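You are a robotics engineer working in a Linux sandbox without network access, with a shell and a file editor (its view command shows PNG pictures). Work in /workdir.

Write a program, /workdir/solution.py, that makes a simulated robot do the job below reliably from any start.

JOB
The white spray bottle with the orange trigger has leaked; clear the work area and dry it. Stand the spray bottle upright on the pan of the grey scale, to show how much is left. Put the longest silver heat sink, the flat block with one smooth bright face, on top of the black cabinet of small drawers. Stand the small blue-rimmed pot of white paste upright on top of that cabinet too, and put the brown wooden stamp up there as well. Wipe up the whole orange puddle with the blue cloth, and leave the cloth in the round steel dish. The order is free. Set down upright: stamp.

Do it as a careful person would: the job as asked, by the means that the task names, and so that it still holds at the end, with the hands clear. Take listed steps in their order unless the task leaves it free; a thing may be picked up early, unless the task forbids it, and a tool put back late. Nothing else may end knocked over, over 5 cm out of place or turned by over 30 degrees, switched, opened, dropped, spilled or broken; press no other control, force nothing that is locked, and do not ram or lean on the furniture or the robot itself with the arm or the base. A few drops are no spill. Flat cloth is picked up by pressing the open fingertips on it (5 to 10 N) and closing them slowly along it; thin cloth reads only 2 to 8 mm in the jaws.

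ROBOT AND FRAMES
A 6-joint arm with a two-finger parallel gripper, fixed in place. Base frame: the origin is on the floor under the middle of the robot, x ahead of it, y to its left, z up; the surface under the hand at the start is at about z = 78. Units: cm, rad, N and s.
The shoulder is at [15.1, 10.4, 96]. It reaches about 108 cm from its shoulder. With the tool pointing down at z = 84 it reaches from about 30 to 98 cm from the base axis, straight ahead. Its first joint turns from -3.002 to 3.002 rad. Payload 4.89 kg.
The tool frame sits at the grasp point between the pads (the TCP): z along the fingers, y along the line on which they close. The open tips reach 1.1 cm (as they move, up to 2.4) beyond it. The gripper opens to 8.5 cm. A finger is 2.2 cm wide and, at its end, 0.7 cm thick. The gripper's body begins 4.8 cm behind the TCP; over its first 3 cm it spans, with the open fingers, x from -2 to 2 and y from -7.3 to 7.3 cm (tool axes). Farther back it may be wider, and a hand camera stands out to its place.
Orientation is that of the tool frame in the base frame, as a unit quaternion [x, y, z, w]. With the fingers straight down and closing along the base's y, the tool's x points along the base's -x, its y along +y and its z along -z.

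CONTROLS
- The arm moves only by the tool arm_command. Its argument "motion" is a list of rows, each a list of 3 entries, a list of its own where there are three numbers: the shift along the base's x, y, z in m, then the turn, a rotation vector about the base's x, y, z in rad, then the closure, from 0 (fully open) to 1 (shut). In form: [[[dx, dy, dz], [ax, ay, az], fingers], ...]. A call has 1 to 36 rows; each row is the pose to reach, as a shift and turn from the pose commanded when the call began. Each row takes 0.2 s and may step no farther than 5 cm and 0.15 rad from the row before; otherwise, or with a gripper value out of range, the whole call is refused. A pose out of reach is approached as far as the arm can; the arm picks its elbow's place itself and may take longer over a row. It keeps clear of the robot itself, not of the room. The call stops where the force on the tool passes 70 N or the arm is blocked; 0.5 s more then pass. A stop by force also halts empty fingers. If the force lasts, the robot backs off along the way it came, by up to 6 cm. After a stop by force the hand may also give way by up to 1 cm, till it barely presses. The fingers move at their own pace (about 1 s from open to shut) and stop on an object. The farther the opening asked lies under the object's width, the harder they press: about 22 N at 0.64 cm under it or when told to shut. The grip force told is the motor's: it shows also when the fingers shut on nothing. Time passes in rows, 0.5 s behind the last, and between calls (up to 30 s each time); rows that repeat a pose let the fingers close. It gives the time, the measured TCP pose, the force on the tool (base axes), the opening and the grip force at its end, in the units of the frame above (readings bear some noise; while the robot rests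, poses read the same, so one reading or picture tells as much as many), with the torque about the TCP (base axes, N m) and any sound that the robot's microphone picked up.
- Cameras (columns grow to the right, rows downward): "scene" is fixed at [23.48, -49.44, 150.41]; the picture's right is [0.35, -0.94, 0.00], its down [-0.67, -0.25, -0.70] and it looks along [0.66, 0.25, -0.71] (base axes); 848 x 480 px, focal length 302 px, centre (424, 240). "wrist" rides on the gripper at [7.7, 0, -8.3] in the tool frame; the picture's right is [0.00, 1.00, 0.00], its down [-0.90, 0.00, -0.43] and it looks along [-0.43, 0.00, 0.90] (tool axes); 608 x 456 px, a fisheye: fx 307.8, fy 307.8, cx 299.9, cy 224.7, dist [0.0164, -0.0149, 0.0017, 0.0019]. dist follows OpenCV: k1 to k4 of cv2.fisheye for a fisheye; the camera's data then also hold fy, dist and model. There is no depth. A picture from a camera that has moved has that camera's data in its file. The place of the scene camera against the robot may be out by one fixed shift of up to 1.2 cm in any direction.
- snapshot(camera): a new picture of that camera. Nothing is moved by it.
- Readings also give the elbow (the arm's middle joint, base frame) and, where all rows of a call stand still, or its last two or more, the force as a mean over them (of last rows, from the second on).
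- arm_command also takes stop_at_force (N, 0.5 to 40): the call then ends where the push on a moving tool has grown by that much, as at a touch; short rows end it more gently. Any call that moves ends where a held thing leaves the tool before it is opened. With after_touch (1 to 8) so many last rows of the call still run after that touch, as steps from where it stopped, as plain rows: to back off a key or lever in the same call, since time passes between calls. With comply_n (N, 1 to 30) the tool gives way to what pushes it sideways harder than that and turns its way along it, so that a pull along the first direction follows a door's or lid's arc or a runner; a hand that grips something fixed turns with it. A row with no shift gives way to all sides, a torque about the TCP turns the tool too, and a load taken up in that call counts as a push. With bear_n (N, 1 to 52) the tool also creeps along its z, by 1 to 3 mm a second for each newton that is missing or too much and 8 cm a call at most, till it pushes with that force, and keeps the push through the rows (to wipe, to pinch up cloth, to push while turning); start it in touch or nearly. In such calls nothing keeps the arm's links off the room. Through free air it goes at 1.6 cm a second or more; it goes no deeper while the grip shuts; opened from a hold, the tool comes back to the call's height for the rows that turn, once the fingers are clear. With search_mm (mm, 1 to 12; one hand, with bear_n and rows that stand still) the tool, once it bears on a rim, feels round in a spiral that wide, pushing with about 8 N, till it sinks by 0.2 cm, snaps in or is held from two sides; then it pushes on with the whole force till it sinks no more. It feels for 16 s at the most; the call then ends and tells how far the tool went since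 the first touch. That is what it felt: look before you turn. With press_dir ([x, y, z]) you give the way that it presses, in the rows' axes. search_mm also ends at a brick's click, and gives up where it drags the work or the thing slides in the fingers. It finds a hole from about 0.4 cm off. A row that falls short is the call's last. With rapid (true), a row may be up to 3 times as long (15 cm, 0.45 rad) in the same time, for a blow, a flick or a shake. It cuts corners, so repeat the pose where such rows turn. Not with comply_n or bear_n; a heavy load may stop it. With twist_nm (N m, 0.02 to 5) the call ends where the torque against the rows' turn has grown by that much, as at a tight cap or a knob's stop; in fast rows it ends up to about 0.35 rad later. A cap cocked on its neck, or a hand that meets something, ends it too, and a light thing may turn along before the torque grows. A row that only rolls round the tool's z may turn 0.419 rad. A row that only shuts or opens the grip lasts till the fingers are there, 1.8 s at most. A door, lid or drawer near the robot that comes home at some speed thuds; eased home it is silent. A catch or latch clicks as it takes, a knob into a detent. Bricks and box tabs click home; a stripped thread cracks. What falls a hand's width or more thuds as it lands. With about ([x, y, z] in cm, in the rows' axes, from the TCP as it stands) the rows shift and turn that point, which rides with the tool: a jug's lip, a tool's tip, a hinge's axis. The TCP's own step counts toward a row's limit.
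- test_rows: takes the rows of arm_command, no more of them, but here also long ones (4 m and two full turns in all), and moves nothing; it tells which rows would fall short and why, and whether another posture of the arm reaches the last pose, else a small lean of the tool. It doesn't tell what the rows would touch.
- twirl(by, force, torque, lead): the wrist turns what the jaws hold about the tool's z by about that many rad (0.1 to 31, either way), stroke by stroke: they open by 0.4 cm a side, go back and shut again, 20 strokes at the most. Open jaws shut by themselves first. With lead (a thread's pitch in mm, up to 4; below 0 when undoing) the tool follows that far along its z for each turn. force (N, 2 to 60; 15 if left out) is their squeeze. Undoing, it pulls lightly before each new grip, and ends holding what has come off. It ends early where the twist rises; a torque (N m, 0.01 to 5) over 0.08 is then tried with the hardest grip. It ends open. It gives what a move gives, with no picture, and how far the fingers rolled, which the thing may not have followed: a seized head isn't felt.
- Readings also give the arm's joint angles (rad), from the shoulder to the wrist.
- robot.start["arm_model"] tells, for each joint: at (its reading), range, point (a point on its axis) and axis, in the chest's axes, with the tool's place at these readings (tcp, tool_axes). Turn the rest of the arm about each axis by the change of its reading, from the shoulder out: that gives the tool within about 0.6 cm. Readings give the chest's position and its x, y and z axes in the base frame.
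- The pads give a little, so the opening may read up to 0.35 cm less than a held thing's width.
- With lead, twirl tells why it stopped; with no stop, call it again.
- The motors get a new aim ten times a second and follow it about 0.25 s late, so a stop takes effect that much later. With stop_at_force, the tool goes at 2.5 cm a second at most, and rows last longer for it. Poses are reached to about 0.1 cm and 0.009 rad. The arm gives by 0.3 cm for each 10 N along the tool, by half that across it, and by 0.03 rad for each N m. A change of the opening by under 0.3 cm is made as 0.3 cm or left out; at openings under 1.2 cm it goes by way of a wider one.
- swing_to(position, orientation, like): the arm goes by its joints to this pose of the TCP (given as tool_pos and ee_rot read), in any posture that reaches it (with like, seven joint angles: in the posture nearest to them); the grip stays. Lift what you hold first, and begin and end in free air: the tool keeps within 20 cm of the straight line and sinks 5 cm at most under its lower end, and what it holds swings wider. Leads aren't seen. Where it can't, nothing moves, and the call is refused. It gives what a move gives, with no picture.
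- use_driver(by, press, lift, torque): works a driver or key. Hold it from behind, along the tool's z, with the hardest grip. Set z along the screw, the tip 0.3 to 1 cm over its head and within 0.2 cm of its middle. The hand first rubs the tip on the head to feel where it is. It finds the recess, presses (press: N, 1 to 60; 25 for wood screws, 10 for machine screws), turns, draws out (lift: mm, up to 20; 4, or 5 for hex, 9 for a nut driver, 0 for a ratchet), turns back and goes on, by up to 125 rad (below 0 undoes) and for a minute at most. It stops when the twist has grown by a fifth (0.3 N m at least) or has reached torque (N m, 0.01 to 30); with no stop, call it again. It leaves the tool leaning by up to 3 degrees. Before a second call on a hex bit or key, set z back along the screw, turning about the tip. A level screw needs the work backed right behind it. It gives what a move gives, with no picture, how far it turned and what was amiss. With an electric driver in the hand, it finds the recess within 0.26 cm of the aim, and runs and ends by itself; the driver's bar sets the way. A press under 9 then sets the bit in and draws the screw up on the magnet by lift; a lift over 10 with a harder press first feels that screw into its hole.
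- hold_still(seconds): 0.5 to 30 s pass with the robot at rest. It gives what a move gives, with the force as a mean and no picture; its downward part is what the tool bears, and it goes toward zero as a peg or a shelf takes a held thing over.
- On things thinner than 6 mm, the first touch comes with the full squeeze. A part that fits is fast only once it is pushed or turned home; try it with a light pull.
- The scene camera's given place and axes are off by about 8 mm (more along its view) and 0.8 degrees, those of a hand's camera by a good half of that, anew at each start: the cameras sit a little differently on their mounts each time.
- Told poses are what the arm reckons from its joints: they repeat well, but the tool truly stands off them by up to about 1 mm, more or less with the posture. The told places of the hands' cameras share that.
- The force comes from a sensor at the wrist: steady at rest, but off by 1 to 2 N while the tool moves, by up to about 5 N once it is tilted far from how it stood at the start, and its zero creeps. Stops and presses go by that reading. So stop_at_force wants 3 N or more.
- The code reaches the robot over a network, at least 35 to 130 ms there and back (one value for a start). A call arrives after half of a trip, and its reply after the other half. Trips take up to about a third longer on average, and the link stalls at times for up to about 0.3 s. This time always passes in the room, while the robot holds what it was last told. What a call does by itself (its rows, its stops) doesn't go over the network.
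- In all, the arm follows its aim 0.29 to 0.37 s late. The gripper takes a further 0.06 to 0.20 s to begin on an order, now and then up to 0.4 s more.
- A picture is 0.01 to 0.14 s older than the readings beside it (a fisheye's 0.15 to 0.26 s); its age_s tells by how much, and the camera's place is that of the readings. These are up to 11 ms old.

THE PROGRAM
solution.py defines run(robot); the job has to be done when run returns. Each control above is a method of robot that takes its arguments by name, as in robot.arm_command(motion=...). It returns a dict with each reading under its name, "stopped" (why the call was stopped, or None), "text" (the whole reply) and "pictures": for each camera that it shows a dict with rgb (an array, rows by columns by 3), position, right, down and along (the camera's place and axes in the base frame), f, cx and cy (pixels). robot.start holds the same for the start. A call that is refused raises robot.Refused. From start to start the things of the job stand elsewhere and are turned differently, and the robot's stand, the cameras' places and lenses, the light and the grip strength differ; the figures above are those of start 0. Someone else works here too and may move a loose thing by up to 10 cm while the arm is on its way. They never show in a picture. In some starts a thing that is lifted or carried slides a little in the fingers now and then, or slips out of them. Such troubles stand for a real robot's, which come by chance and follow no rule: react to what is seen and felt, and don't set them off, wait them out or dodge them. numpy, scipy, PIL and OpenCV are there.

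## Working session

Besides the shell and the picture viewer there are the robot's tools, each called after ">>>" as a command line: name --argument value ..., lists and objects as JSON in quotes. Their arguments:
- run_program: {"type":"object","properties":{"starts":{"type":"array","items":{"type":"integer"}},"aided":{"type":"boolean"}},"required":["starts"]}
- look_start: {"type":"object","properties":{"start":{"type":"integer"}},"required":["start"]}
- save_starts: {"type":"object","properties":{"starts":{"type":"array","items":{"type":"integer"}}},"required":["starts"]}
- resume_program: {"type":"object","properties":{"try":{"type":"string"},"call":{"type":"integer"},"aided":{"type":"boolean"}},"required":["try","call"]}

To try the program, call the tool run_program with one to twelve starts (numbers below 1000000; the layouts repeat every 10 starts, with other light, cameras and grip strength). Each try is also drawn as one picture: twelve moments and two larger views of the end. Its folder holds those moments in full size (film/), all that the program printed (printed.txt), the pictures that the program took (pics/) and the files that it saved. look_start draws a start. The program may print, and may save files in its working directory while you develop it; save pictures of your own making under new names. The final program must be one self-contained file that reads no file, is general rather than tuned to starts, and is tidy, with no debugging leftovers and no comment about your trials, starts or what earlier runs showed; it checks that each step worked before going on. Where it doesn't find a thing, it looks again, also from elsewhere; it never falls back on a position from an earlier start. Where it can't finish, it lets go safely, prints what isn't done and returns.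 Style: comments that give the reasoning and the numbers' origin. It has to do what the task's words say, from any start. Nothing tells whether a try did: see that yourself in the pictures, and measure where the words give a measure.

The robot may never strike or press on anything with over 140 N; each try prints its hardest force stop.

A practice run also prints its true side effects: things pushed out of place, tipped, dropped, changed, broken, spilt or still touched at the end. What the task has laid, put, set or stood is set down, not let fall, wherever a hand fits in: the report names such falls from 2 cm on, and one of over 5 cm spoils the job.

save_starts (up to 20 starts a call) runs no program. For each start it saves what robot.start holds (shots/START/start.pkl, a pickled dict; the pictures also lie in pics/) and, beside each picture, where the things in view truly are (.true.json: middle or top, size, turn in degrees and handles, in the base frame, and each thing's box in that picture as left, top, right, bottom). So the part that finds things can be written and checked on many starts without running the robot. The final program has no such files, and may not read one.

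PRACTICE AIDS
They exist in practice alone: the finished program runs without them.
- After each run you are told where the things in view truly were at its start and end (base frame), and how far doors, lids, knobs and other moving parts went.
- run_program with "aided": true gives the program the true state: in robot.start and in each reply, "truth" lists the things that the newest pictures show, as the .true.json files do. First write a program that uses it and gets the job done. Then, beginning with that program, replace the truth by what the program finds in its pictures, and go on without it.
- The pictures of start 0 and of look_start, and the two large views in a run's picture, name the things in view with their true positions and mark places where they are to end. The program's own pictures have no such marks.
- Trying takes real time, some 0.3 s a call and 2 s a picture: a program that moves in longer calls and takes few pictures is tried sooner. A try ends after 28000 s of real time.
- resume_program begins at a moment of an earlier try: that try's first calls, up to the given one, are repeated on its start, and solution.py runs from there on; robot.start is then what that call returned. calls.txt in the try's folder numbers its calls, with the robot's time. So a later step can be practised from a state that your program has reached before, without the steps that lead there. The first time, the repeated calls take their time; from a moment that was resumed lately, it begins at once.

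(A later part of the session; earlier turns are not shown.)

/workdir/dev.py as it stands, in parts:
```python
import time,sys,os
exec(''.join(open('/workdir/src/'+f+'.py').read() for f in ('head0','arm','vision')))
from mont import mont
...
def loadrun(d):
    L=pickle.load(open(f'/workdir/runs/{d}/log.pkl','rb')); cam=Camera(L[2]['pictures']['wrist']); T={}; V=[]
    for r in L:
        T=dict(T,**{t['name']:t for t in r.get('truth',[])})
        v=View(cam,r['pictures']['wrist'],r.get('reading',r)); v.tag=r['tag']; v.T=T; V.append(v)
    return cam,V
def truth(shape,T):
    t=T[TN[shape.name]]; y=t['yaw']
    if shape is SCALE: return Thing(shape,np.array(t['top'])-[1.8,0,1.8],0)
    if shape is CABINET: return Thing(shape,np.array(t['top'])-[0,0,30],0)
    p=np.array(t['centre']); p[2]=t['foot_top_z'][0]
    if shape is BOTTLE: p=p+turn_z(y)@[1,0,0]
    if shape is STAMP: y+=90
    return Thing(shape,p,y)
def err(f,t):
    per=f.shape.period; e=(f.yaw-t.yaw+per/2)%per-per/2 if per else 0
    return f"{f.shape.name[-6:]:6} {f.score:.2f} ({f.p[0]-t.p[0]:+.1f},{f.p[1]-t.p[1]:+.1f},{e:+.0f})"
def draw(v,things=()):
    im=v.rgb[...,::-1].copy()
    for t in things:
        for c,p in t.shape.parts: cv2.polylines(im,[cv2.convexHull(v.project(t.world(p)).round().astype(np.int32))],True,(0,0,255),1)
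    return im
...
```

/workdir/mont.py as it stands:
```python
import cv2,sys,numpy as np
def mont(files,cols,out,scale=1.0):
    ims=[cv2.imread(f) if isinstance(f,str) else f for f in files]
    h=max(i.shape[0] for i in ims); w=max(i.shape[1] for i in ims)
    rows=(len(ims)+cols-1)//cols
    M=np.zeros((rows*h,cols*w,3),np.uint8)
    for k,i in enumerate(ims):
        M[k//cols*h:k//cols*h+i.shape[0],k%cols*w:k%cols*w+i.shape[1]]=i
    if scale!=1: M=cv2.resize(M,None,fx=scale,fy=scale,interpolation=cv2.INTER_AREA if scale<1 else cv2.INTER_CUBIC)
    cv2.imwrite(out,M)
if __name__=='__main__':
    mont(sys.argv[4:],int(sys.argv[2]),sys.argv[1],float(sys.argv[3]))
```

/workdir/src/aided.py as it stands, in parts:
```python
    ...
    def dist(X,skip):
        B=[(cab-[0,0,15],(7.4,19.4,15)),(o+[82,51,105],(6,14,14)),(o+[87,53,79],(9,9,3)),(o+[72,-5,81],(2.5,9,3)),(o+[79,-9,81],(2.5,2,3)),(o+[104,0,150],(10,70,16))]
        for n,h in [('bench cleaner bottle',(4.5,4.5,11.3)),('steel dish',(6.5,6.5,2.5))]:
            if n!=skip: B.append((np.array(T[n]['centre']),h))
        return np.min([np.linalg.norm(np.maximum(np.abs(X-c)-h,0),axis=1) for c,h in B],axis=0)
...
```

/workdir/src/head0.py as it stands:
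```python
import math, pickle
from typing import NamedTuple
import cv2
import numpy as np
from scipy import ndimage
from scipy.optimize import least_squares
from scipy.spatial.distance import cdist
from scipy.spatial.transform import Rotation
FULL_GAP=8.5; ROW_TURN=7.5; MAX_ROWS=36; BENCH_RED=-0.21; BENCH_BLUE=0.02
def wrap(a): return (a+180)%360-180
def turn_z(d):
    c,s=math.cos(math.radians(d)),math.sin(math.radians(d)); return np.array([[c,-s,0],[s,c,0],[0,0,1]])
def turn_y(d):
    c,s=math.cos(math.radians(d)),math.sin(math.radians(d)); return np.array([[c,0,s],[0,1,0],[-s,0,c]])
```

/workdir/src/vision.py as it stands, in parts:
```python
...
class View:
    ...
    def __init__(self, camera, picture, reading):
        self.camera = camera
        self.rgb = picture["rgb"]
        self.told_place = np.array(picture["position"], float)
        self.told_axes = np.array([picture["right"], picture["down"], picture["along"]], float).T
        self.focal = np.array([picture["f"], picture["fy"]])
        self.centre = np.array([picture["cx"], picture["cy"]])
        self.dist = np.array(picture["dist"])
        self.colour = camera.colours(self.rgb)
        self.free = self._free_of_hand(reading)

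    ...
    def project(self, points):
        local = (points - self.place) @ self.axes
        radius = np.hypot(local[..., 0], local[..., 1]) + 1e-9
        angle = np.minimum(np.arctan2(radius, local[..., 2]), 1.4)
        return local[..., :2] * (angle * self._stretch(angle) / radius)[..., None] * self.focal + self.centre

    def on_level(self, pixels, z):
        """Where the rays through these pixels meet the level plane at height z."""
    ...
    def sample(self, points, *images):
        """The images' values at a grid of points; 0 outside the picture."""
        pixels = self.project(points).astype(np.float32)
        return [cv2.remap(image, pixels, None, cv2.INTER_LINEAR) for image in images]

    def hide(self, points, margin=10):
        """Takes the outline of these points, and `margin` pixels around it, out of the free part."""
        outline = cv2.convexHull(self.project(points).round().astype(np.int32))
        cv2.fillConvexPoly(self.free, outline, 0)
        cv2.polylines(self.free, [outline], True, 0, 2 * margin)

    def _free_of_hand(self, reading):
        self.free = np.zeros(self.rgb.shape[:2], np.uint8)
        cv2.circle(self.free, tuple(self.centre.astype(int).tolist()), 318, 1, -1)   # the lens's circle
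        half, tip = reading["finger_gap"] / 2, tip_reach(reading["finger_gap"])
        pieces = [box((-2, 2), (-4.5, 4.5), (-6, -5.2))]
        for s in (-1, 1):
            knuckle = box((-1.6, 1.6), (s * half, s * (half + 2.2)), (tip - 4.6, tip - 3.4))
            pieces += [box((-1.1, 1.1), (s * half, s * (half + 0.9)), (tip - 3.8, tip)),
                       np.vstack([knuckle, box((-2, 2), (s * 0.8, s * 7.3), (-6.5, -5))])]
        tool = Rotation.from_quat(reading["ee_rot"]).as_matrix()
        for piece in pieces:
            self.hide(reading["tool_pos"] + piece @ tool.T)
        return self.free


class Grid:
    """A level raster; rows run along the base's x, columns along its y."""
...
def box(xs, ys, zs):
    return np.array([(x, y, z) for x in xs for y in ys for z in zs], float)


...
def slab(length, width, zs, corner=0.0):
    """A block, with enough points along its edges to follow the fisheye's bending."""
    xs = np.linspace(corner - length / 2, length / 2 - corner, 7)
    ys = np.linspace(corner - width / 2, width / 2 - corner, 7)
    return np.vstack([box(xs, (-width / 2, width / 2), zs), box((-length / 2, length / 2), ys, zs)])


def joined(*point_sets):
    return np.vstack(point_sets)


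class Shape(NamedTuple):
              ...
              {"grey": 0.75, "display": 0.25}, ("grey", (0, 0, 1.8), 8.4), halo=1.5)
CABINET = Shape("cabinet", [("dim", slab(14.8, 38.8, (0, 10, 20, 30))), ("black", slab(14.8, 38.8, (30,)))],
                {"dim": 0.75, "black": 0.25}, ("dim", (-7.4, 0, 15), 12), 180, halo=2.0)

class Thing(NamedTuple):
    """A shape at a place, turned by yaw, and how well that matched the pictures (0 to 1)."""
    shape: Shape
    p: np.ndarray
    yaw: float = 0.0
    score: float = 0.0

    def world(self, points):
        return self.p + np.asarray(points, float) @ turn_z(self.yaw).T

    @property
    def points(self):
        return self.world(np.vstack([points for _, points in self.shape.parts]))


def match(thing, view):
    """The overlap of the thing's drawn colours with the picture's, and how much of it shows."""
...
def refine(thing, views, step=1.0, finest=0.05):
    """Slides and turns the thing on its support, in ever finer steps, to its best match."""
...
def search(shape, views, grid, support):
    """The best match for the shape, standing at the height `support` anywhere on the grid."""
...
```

View /workdir/v/a.png

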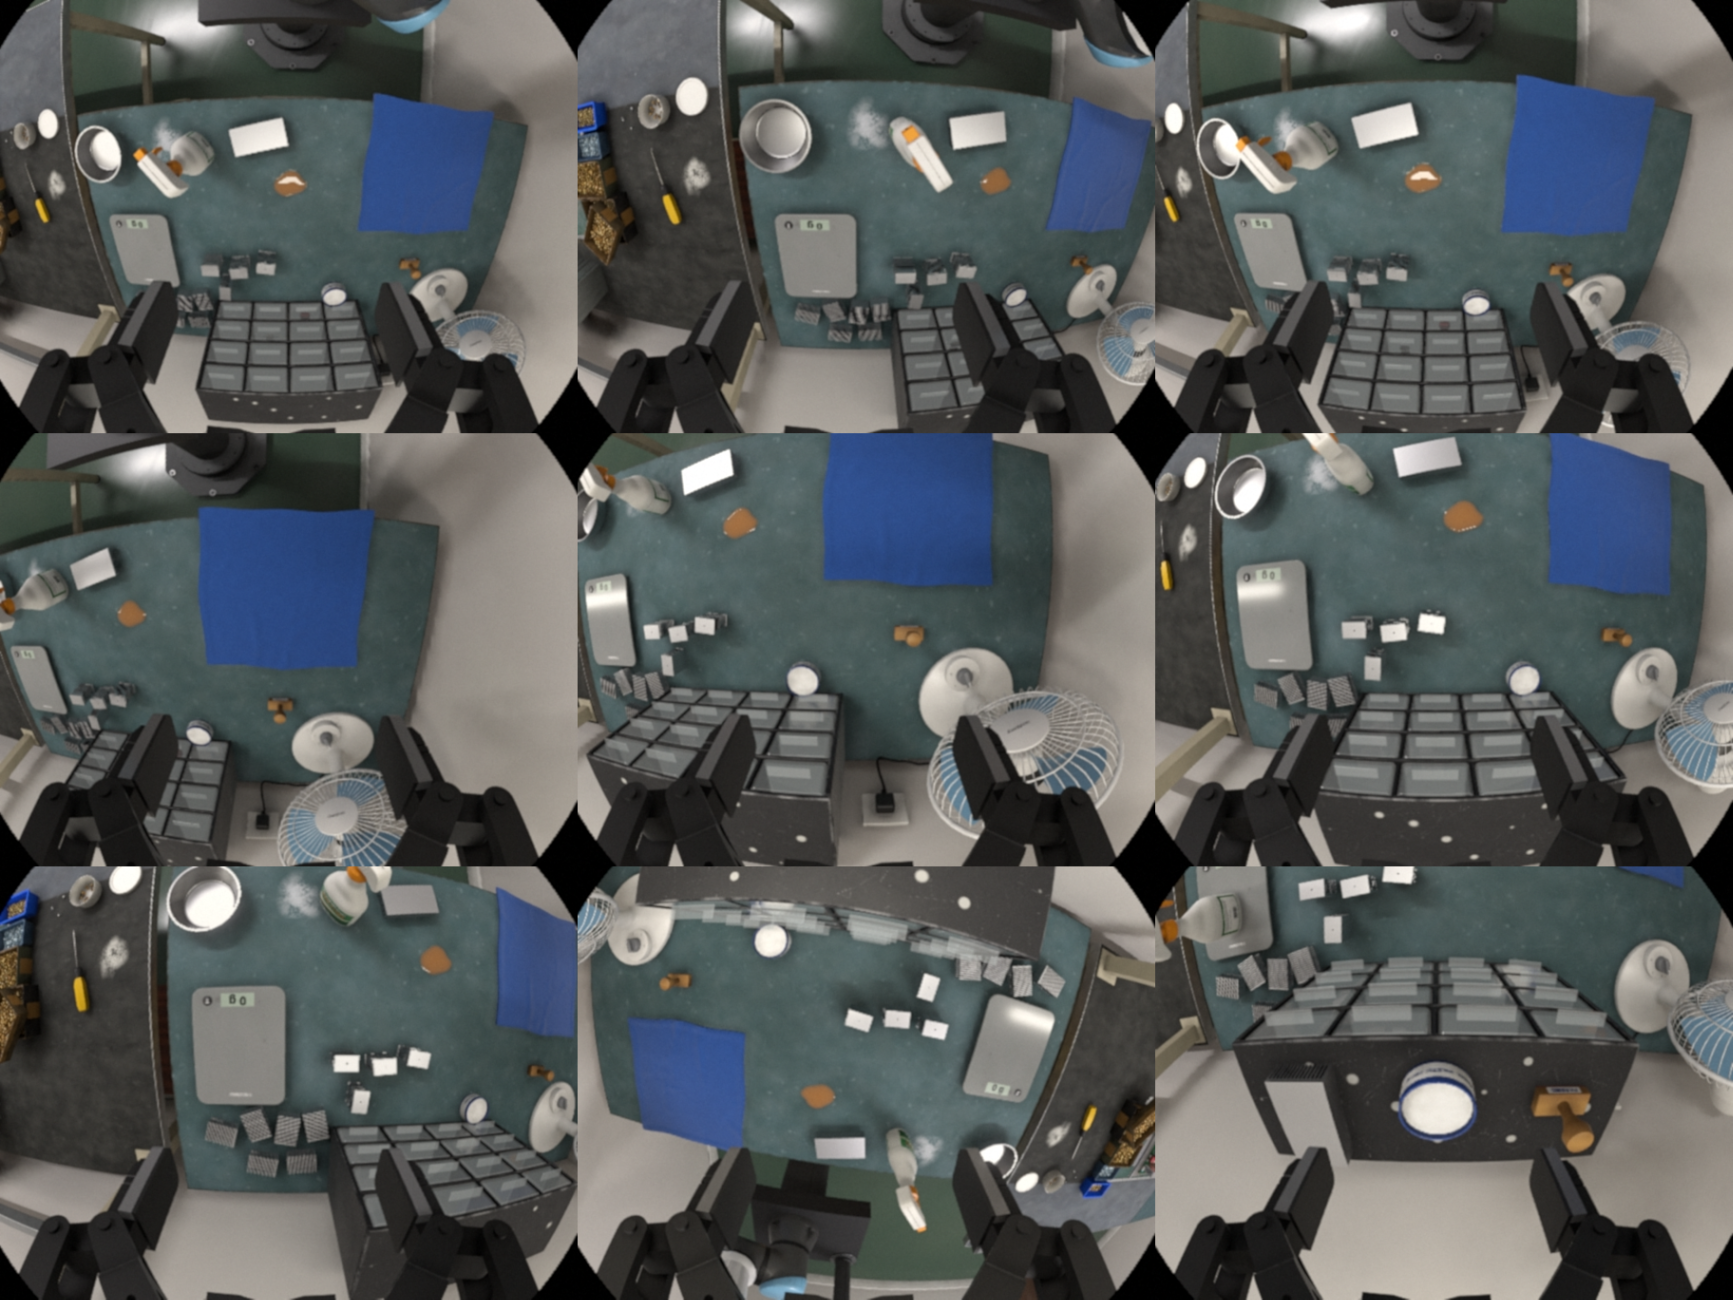

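```bash
cd /workdir && cat > t2.py <<'EOF'
from dev import *
def texture(view, grid, z):
    green = np.log(view.rgb.astype(np.float32).sum(2) + 6)
    bare = cv2.morphologyEx(view.colour['bench'], cv2.MORPH_CLOSE, np.ones((5,5),np.uint8))
    bare = cv2.erode(bare & view.free, np.ones((7,7),np.uint8))
    image, ok = view.sample(grid.at(z), green, bare)
    fine = cv2.GaussianBlur(image,(0,0),1.0)-cv2.GaussianBlur(image,(0,0),4)
    return fine, ok
ims=[]
for s in (3,9):
    cam,V=loadrun(f'008_start{s}'); S=[v for v in V if v.tag=='survey']
    g=Grid((20,-55),(90,45),0.2)
    for v in (S[1],S[4],S[6]):
        f,ok=texture(v,g,78); ims.append(cv2.cvtColor(np.clip(128+f*ok*2500,0,255).astype(np.uint8),cv2.COLOR_GRAY2BGR))
mont(ims,3,'v/a.png',1)
EOF
python3 t2.py
```

```text
(no output)
```

View /workdir/v/a.png

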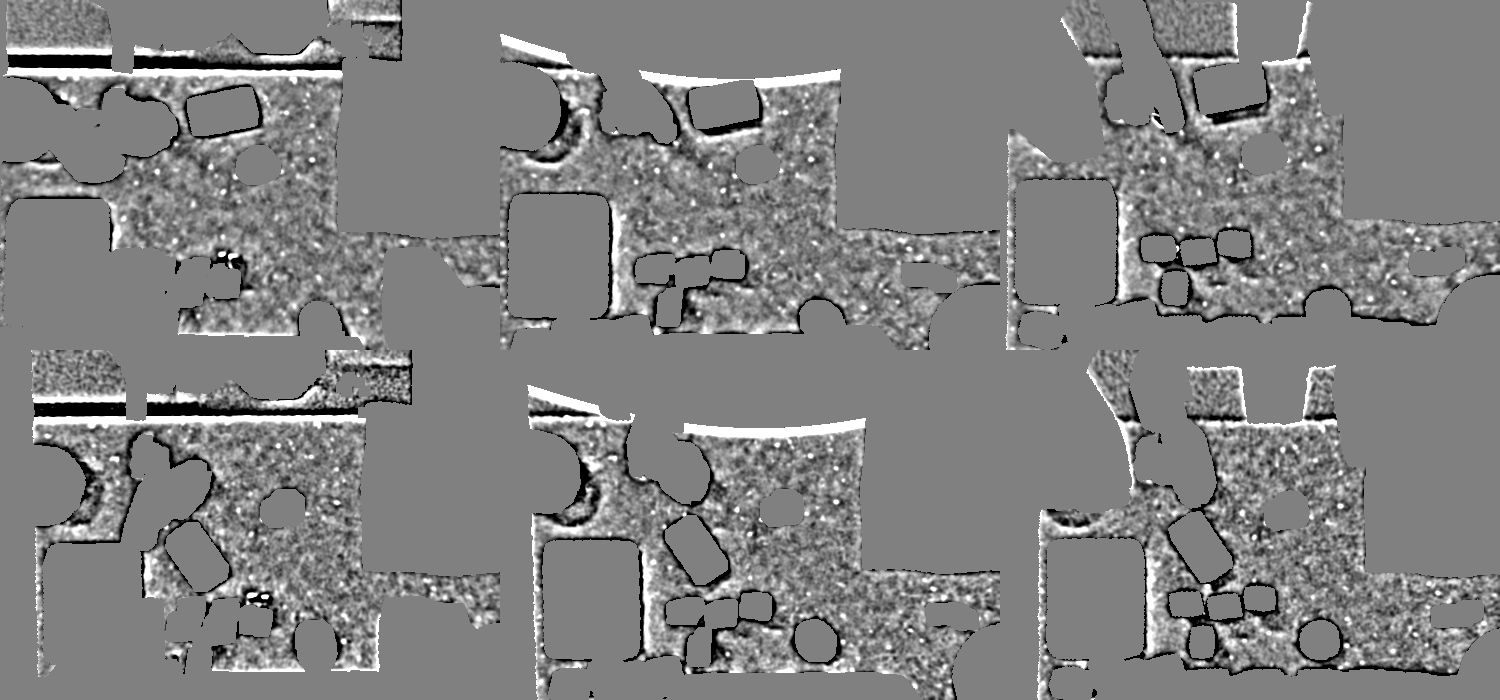

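```bash
cd /workdir && cat > src/calib.py <<'EOF'
def bench_texture(view, grid, bench_z):
    """The bare bench's mottle as seen from above, freed of light and shade; 0 elsewhere."""
    bare = cv2.morphologyEx(view.colour["bench"], cv2.MORPH_CLOSE, np.ones((5, 5), np.uint8))
    bare = cv2.erode(bare & view.free, np.ones((7, 7), np.uint8))
    image, bare = view.sample(grid.at(bench_z), np.log(view.rgb.sum(2, dtype=np.float32) + 6), bare)
    bare = bare.astype(np.float32)

    def blurred(sigma):
        return cv2.GaussianBlur(image * bare, (0, 0), sigma) / (cv2.GaussianBlur(bare, (0, 0), sigma) + 1e-6)

    mottle = blurred(0.9) - blurred(3.5)
    bare[ndimage.maximum_filter(abs(mottle) * bare, 5) > 0.12] = 0      # edges, not mottle
    return np.clip(mottle, -0.04, 0.04) * bare, bare


def calibrate(camera, views, grid, bench_z):
    """Finds the camera's mounting error: the one that makes all views agree on the bench's mottle.

    Returns the number of patches that agree.
    """
    half, reach = round(4.5 / grid.cell), round(2.6 / grid.cell)       # 9 cm patches, sought within 2.6 cm
    textures = [bench_texture(view, grid, bench_z) for view in views]
    pairs = []
    for (a, (mottle_a, bare_a)), (b, (mottle_b, bare_b)) in itertools.combinations(zip(views, textures), 2):
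        both = cv2.blur(bare_a * bare_b, (2 * half + 1,) * 2)
        places = []
        for row, column in itertools.product(*(range(half + reach, n - half - reach, half) for n in both.shape)):
            if both[row, column] < 0.65:
                continue
            patch = mottle_a[row - half:row + half + 1, column - half:column + half + 1]
            around = mottle_b[row - half - reach:row + half + reach + 1,
                              column - half - reach:column + half + reach + 1]
            fit = cv2.matchTemplate(around, patch, cv2.TM_CCORR_NORMED)
            i, j = np.unravel_index(fit.argmax(), fit.shape)
            if fit[i, j] > 0.35 and 0 < min(i, j) and max(i, j) < 2 * reach:
                peak = [(line[0] - line[2]) / (2 * (line[0] + line[2] - 2 * line[1]))      # parabola's top
                        for line in (fit[i - 1:i + 2, j], fit[i, j - 1:j + 2])]
                here = grid.xy[row, column]
                places.append([[*here, bench_z], [*(here + (np.add((i, j), peak) - reach) * grid.cell), bench_z]])
        if places:
            places = np.array(places)
            pairs.append((a, a.project(places[:, 0]), b, b.project(places[:, 1])))

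    def misfit(error):
        camera.shift, camera.turn = error[:3], Rotation.from_rotvec(np.radians(error[3:])).as_matrix()
        apart = [(a.on_level(in_a, bench_z) - b.on_level(in_b, bench_z))[:, :2].ravel() for a, in_a, b, in_b in pairs]
        return np.concatenate(apart + [0.1 * error])        # the error is known to be small

    error = np.zeros(6)
    for scale in (0.5, 0.1):
        error = least_squares(misfit, error, loss="cauchy", f_scale=scale, diff_step=None).x
    return int((np.hypot(*misfit(error)[:-6].reshape(-1, 2).T) < 0.25).sum()), misfit(error), error
EOF
sed -i 's/^import math, pickle/import itertools, math, pickle/' src/head0.py
sed -i "s/('head0','arm','vision')/('head0','arm','vision','calib')/" dev.py
cat > t1.py <<'EOF'
from dev import *
for s in range(1,11):
    cam,V=loadrun(f'008_start{s}'); S=[v for v in V if v.tag=='survey']; T=S[-1].T; out=[]; t0=time.time()
    n,m,e=calibrate(cam,S,Grid((20,-55),(100,65),0.2),78); print(s,n,len(m)//2,'med',np.median(abs(m)).round(3),e,round(time.time()-t0,1))
    g=Grid((15,-65),(105,70),0.5)
    for sh in (BOTTLE,SINK,POT,STAMP,DISH,SCALE):
        out.append(err(search(sh,S,g,78),truth(sh,T)))
    print('  ','|'.join(out),round(time.time()-t0))
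EOF
python3 t1.py
```

```text
1 1270 1644 med 0.084 [-0.04  0.41  0.15 -0.49  0.28  0.62] 1.2
   bottle 0.78 (+0.1,-0.0,-1)|t sink 0.96 (+0.1,+0.0,+0)|te pot 0.53 (+0.2,+0.0,+0)|stamp  0.82 (+0.2,+0.2,-1)|l dish 0.83 (+0.3,+0.4,+0)|scale  0.89 (-0.1,-0.1,+0) 3
2 600 1458 med 0.117 [ 0.11  0.29 -0.57 -0.36  0.03 -0.12] 1.3
   bottle 0.79 (+0.1,+0.1,+0)|t sink 0.95 (+0.1,+0.1,-0)|te pot 0.55 (+0.1,+0.1,+0)|stamp  0.83 (+0.1,+0.0,+0)|l dish 0.87 (+0.4,+0.4,+0)|scale  0.90 (+0.0,+0.0,+0) 3
3 1069 1704 med 0.104 [ 0.42 -0.56 -0.03  0.36  0.3  -0.11] 1.2
   bottle 0.74 (+0.0,+0.0,-2)|t sink 0.95 (+0.0,+0.1,+0)|te pot 0.48 (+0.0,-0.0,+0)|stamp  0.82 (+0.2,+0.1,-5)|l dish 0.81 (-0.2,+0.3,+0)|scale  0.82 (-0.2,-0.3,-0) 3
4 1356 1523 med 0.074 [-0.1  -0.48 -0.08  0.08  0.05 -0.12] 1.0
   bottle 0.77 (+0.1,+0.1,+1)|t sink 0.97 (+0.0,+0.1,+0)|te pot 0.54 (+0.2,+0.1,+0)|stamp  0.81 (+0.2,+0.0,-6)|l dish 0.88 (+0.1,-0.1,+0)|scale  0.85 (-0.1,-0.1,+0) 3
5 1387 1612 med 0.061 [ 0.02 -0.44  0.74 -0.22  0.27 -0.08] 1.2
   bottle 0.77 (-0.0,-0.1,-2)|t sink 0.97 (-0.1,+0.0,-1)|te pot 0.57 (-0.2,+0.1,+0)|stamp  0.81 (-0.2,+0.1,+0)|l dish 0.87 (-0.1,+0.3,+0)|scale  0.84 (-0.1,+0.1,+0) 3
6 1459 1651 med 0.065 [-0.17  0.09  0.09  0.02 -0.12 -0.04] 1.0
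   bottle 0.77 (+0.0,-0.1,-0)|t sink 0.98 (-0.1,-0.1,+0)|te pot 0.62 (+0.0,+0.0,+0)|stamp  0.83 (+0.0,-0.1,+0)|l dish 0.84 (-0.1,+0.4,+0)|scale  0.87 (-0.2,-0.1,-0) 3
7 980 1965 med 0.121 [-0.45  0.04 -0.15 -0.1   0.34  0.31] 1.3
   bottle 0.76 (-0.1,-0.0,-0)|t sink 0.96 (-0.1,-0.1,+0)|te pot 0.56 (-0.1,+0.3,+0)|stamp  0.82 (-0.0,+0.2,-2)|l dish 0.85 (+0.0,+0.2,+0)|scale  0.86 (-0.2,-0.3,-0) 3
8 1686 1799 med 0.063 [ 0.37  0.28 -0.36 -0.1  -0.11 -0.08] 1.2
   bottle 0.76 (+0.1,-0.1,+0)|t sink 0.97 (+0.0,+0.0,-0)|te pot 0.61 (+0.0,-0.0,+0)|stamp  0.82 (+0.1,-0.0,-4)|l dish 0.81 (+0.1,+0.3,+0)|scale  0.83 (+0.0,-0.1,+0) 3
9 587 1478 med 0.138 [ 0.5  -0.13 -0.84 -0.51 -0.1   0.49] 1.2
   bottle 0.77 (+0.0,-0.1,-2)|t sink 0.97 (-0.2,+0.1,+0)|te pot 0.53 (-0.2,+0.0,+0)|stamp  0.81 (+0.0,-0.1,+0)|l dish 0.82 (-0.0,+0.4,+0)|scale  0.83 (-0.2,+0.1,+0) 3
10 727 1205 med 0.126 [-0.48  0.31  0.32  0.21  0.35  0.07] 0.9
   bottle 0.76 (-0.0,+0.1,-0)|t sink 0.94 (+0.0,+0.1,+0)|te pot 0.52 (+0.0,+0.3,+0)|stamp  0.83 (+0.0,+0.2,+2)|l dish 0.88 (+0.2,+0.3,+0)|scale  0.85 (-0.0,+0.1,+1) 3
```

```bash
cd /workdir && cat > t2.py <<'EOF'
from dev import *
src=open('src/calib.py').read()
src=src.replace("return int((np.hypot","return pairs\n    return int((np.hypot")
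exec(src)
for s in range(1,11):
    cam,V=loadrun(f'008_start{s}'); S=[v for v in V if v.tag=='survey']
    pairs=calibrate(cam,S,Grid((20,-55),(100,65),0.2),78)
    f0=S[0].focal.copy(); c0=S[0].centre.copy(); d0=S[0].dist.copy()
    out=[]
    for use in ([],[6],[6,7,8],[6,7,8,9],[6,7,8,9,10],[10]):
        idx=list(range(6))+use
        def mis(x):
            e=np.zeros(11); e[idx]=x
            cam.shift,cam.turn=e[:3],Rotation.from_rotvec(np.radians(e[3:6])).as_matrix()
            for v in S: v.focal=f0*(1+e[6]/100); v.centre=c0+e[7:9]*3; v.dist=d0+[e[9]/100,0,0,0]
            z=78+e[10]
            return np.concatenate([(a.on_level(pa,z)-b.on_level(pb,z))[:,:2].ravel() for a,pa,b,pb in pairs]+[0.1*x])
        x=np.zeros(len(idx))
        for sc in (0.5,0.1): x=least_squares(mis,x,loss='cauchy',f_scale=sc).x
        out.append(f'{np.median(abs(mis(x))):.3f} {x[6:]}')
    print(s,f0,c0,' | '.join(out))
EOF
python3 t2.py
```

```text
1 [307.8 307.8] [299.9 224.7] 0.084 [] | 0.082 [-0.21] | 0.080 [-0.23 -0.29 -0.37] | 0.074 [-2.89  0.26 -0.31  1.56] | 0.074 [-2.62  0.25 -0.31  1.4   0.07] | 0.080 [0.56]
2 [307.8 307.8] [299.9 224.7] 0.117 [] | 0.116 [-0.11] | 0.114 [-0.4  -1.69 -0.51] | 0.108 [-2.23 -1.48 -0.39  1.1 ] | 0.111 [ 0.4  -1.45 -0.45 -0.44  0.4 ] | 0.112 [0.37]
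3 [307.8 307.8] [299.9 224.7] 0.104 [] | 0.099 [-0.52] | 0.089 [-0.56 -0.89 -0.52] | 0.087 [-3.44 -0.5  -0.42  1.8 ] | 0.083 [-7.13 -0.2  -0.32  3.96 -0.8 ] | 0.098 [0.53]
4 [307.8 307.8] [299.9 224.7] 0.074 [] | 0.074 [-0.22] | 0.065 [-0.21 -1.71 -0.37] | 0.065 [-1.1  -1.61 -0.36  0.55] | 0.060 [ 0.78 -1.52 -0.39 -0.53  0.55] | 0.065 [0.51]
5 [307.8 307.8] [299.9 224.7] 0.061 [] | 0.061 [-0.14] | 0.060 [-0.14 -0.45  0.02] | 0.061 [-0.87 -0.36  0.06  0.45] | 0.057 [-2.94 -0.4   0.1   1.64 -0.5 ] | 0.061 [0.03]
6 [307.8 307.8] [299.9 224.7] 0.065 [] | 0.062 [-0.27] | 0.062 [-0.29 -0.32 -0.12] | 0.057 [-2.05  0.06 -0.02  1.1 ] | 0.057 [-1.86  0.07 -0.02  0.99  0.06] | 0.061 [0.41]
7 [307.8 307.8] [299.9 224.7] 0.121 [] | 0.118 [-0.41] | 0.115 [-0.42 -1.16 -0.21] | 0.105 [-4.73 -0.28 -0.02  2.59] | 0.104 [-3.81 -0.28 -0.05  2.05  0.19] | 0.112 [0.58]
8 [307.8 307.8] [299.9 224.7] 0.063 [] | 0.063 [0.] | 0.060 [-0.02 -1.28 -0.17] | 0.060 [-0.55 -1.2  -0.16  0.32] | 0.059 [ 0.53 -1.2  -0.15 -0.3   0.27] | 0.062 [0.23]
9 [307.8 307.8] [299.9 224.7] 0.138 [] | 0.139 [-0.11] | 0.132 [-0.43 -0.98 -0.48] | 0.144 [-3.63 -0.57 -0.37  1.93] | 0.128 [-7.69 -1.   -0.38  4.4  -1.21] | 0.142 [0.14]
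10 [307.8 307.8] [299.9 224.7] 0.126 [] | 0.125 [-0.4] | 0.116 [-0.42 -1.26  0.45] | 0.112 [-3.21 -0.29  0.57  1.73] | 0.095 [ 3.92 -1.36  0.11 -2.42  2.22] | 0.107 [1.39]
```

```bash
cd /workdir && cat > t2.py <<'EOF'
from dev import *
ims=[]
for s in (1,5,9):
    cam,V=loadrun(f'008_start{s}'); S=[v for v in V if v.tag=='survey']
    calibrate(cam,S,Grid((20,-55),(100,65),0.2),78)
    F=[v for v in V if v.tag=='final'][0]; H=[v for v in V if v.tag=='over thermal paste pot'][0]
    for v in (S[1],F,H):
        v._free_of_hand(dict(tool_pos=np.array(v.reading['tool_pos']),ee_rot=v.reading['ee_rot'],finger_gap=v.reading['finger_gap']))
        im=v.rgb[...,::-1].copy(); im[v.colour['black']>0]=im[v.colour['black']>0]//2+np.array([0,0,90],np.uint8)
        cs,_=cv2.findContours(v.free,cv2.RETR_LIST,cv2.CHAIN_APPROX_NONE); cv2.drawContours(im,cs,-1,(0,255,255),1); ims.append(im)
mont(ims,3,'v/a.png',0.9)
EOF
sed -i 's/^        self.free = self._free_of_hand(reading)/        self.reading = reading\n&/' src/vision.py; python3 t2.py
```

```text
(no output)
```

View /workdir/v/a.png

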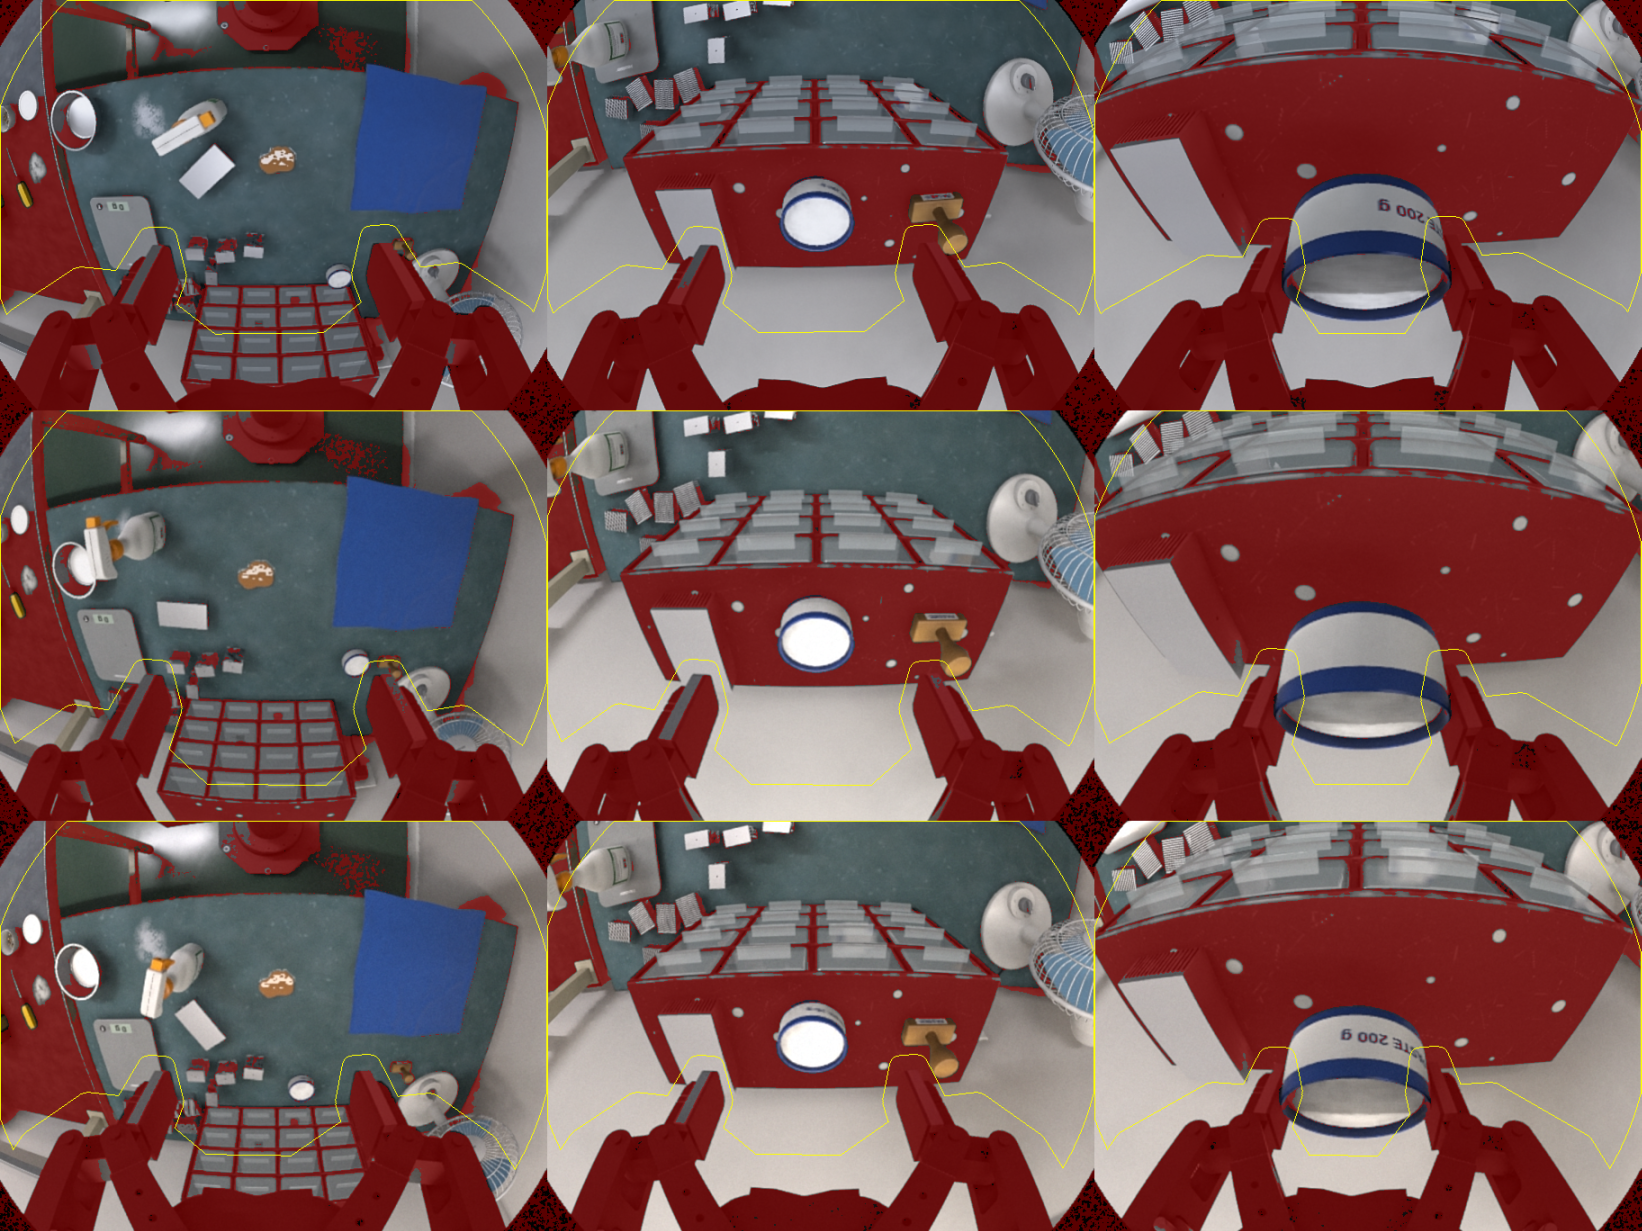

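```bash
cd /workdir && python3 - <<'EOF'
s=open('src/vision.py').read()
a=s.index("        pieces = [box((-2, 2), (-4.5, 4.5)"); b=s.index("        tool = Rotation.from_quat(reading")
s=s[:a]+'''        pieces = [box((-2, 2), (y, y + 2), (-6.5, -5.3)) for y in (-4, -2, 0, 2)]
        for s in (-1, 1):
            knuckle = box((-1.3, 1.3), (s * (half + 0.3), s * (half + 2.0)), (tip - 5.0, tip - 4.0))
            root = box((-1.6, 1.6), (s * 1.5, s * 6.8), (-7.5, -6.2))
            middle = (knuckle + root) / 2
            pieces += [box((-1.1, 1.1), (s * half, s * (half + 0.9)), (tip - 4.2, tip)),
                       joined(knuckle, middle), joined(middle, root)]
'''+s[b:]
s=s.replace("def hide(self, points, margin=10)","def hide(self, points, margin=8)")
a=s.index('CABINET = Shape('); b=s.index('class Thing')
s=s[:a]+'''# The drawers face -x. They are grey, the frame between them and the top are black.
CABINET = Shape("cabinet", [("other", slab(14.8, 38.8, (0, 10, 20, 30))), ("black", slab(14.8, 38.8, (30,)))],
                {"other": 0.3, "black": 0.7}, ("black", (0, 0, 30), 7.4), halo=2.0)


'''+s[b:]
open('src/vision.py','w').write(s)
EOF
cat > t2.py <<'EOF'
from dev import *
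ims=[]
for s in range(1,11):
    cam,V=loadrun(f'008_start{s}'); S=[v for v in V if v.tag=='survey']; T=S[-1].T
    calibrate(cam,S,Grid((20,-55),(100,65),0.2),78)
    F=[v for v in V if v.tag=='final'][0]; H=[v for v in V if v.tag=='over thermal paste pot'][0]; B=[v for v in V if v.tag=='over bench cleaner bottle'][0]
    t=truth(CABINET,T)
    f=search(CABINET,S[:6],Grid((55,-45),(110,50),1),78)
    print(s,err(f,t),err(refine(t,[F]),t),err(refine(t,S[3:6]),t),[np.round(match(t,v),2) for v in S])
    if s in(1,9):
      for v in (S[1],H,B):
        im=draw(v,[t])
        cs,_=cv2.findContours(v.free,cv2.RETR_LIST,cv2.CHAIN_APPROX_NONE); cv2.drawContours(im,cs,-1,(0,255,255),1); ims.append(im)
mont(ims,3,'v/a.png',0.8)
EOF
python3 t2.py
```

```text
1 abinet 0.85 (+1.3,+0.6,+6) abinet 0.71 (-0.2,+0.3,+0) abinet 0.83 (+0.0,-0.5,-0) [array([0.25, 0.3 ]), array([0.28, 0.54]), array([0.27, 0.29]), array([0.82, 0.61]), array([0.83, 0.47]), array([0.82, 0.53]), array([0.43, 0.52])]
2 abinet 0.84 (+0.0,-0.5,-179) abinet 0.72 (-0.4,-0.1,+1) abinet 0.84 (-0.1,-0.7,-0) [array([0.64, 0.53]), array([0.83, 0.67]), array([0.59, 0.47]), array([0.79, 0.64]), array([0.87, 0.46]), array([0.81, 0.56]), array([0.63, 0.54])]
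3 abinet 0.75 (-0.1,-3.6,+179) abinet 0.72 (-0.8,-0.1,+0) abinet 0.79 (-0.2,-0.5,+0) [array([0.27, 0.27]), array([0.28, 0.51]), array([0.26, 0.26]), array([0.74, 0.59]), array([0.83, 0.43]), array([0.77, 0.53]), array([0.4 , 0.56])]
4 abinet 0.67 (+1.1,-0.6,+6) abinet 0.72 (-0.7,-0.1,+0) abinet 0.81 (-0.1,-0.8,-0) [array([0.27, 0.26]), array([0.28, 0.52]), array([0.27, 0.28]), array([0.78, 0.61]), array([0.85, 0.44]), array([0.75, 0.55]), array([0.53, 0.56])]
5 abinet 0.64 (-38.3,-48.4,+99) abinet 0.71 (-0.3,+0.2,+1) abinet 0.82 (-0.2,-0.3,+1) [array([0.27, 0.29]), array([0.28, 0.52]), array([0.27, 0.26]), array([0.77, 0.61]), array([0.83, 0.43]), array([0.8 , 0.56]), array([0.42, 0.52])]
6 abinet 0.69 (-0.3,-0.7,-180) abinet 0.72 (-0.5,-0.2,+0) abinet 0.83 (-0.3,-0.8,+0) [array([0.26, 0.29]), array([0.28, 0.52]), array([0.27, 0.28]), array([0.78, 0.61]), array([0.86, 0.46]), array([0.76, 0.51]), array([0.48, 0.54])]
7 abinet 0.73 (-0.0,-3.9,+179) abinet 0.70 (-0.6,-0.3,+1) abinet 0.82 (-0.1,-0.8,+0) [array([0.55, 0.51]), array([0.76, 0.64]), array([0.56, 0.44]), array([0.78, 0.61]), array([0.84, 0.45]), array([0.78, 0.54]), array([0.55, 0.54])]
8 abinet 0.81 (-0.0,+4.0,-0) abinet 0.72 (-0.5,-0.2,+1) abinet 0.85 (-0.2,-0.6,+0) [array([0.38, 0.42]), array([0.54, 0.45]), array([0.42, 0.35]), array([0.8 , 0.64]), array([0.89, 0.46]), array([0.79, 0.55]), array([0.59, 0.54])]
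9 abinet 0.70 (-0.4,-0.5,-180) abinet 0.73 (-0.6,-0.1,+0) abinet 0.84 (-0.2,-0.4,+1) [array([0.26, 0.3 ]), array([0.28, 0.54]), array([0.27, 0.29]), array([0.8 , 0.64]), array([0.87, 0.46]), array([0.8 , 0.55]), array([0.6 , 0.56])]
10 abinet 0.80 (+4.1,+2.3,+20) abinet 0.71 (-0.4,-0.3,+0) abinet 0.81 (+0.0,-0.8,+1) [array([0.25, 0.3 ]), array([0.28, 0.41]), array([0.28, 0.29]), array([0.78, 0.61]), array([0.85, 0.45]), array([0.76, 0.51]), array([0.64, 0.54])]
```

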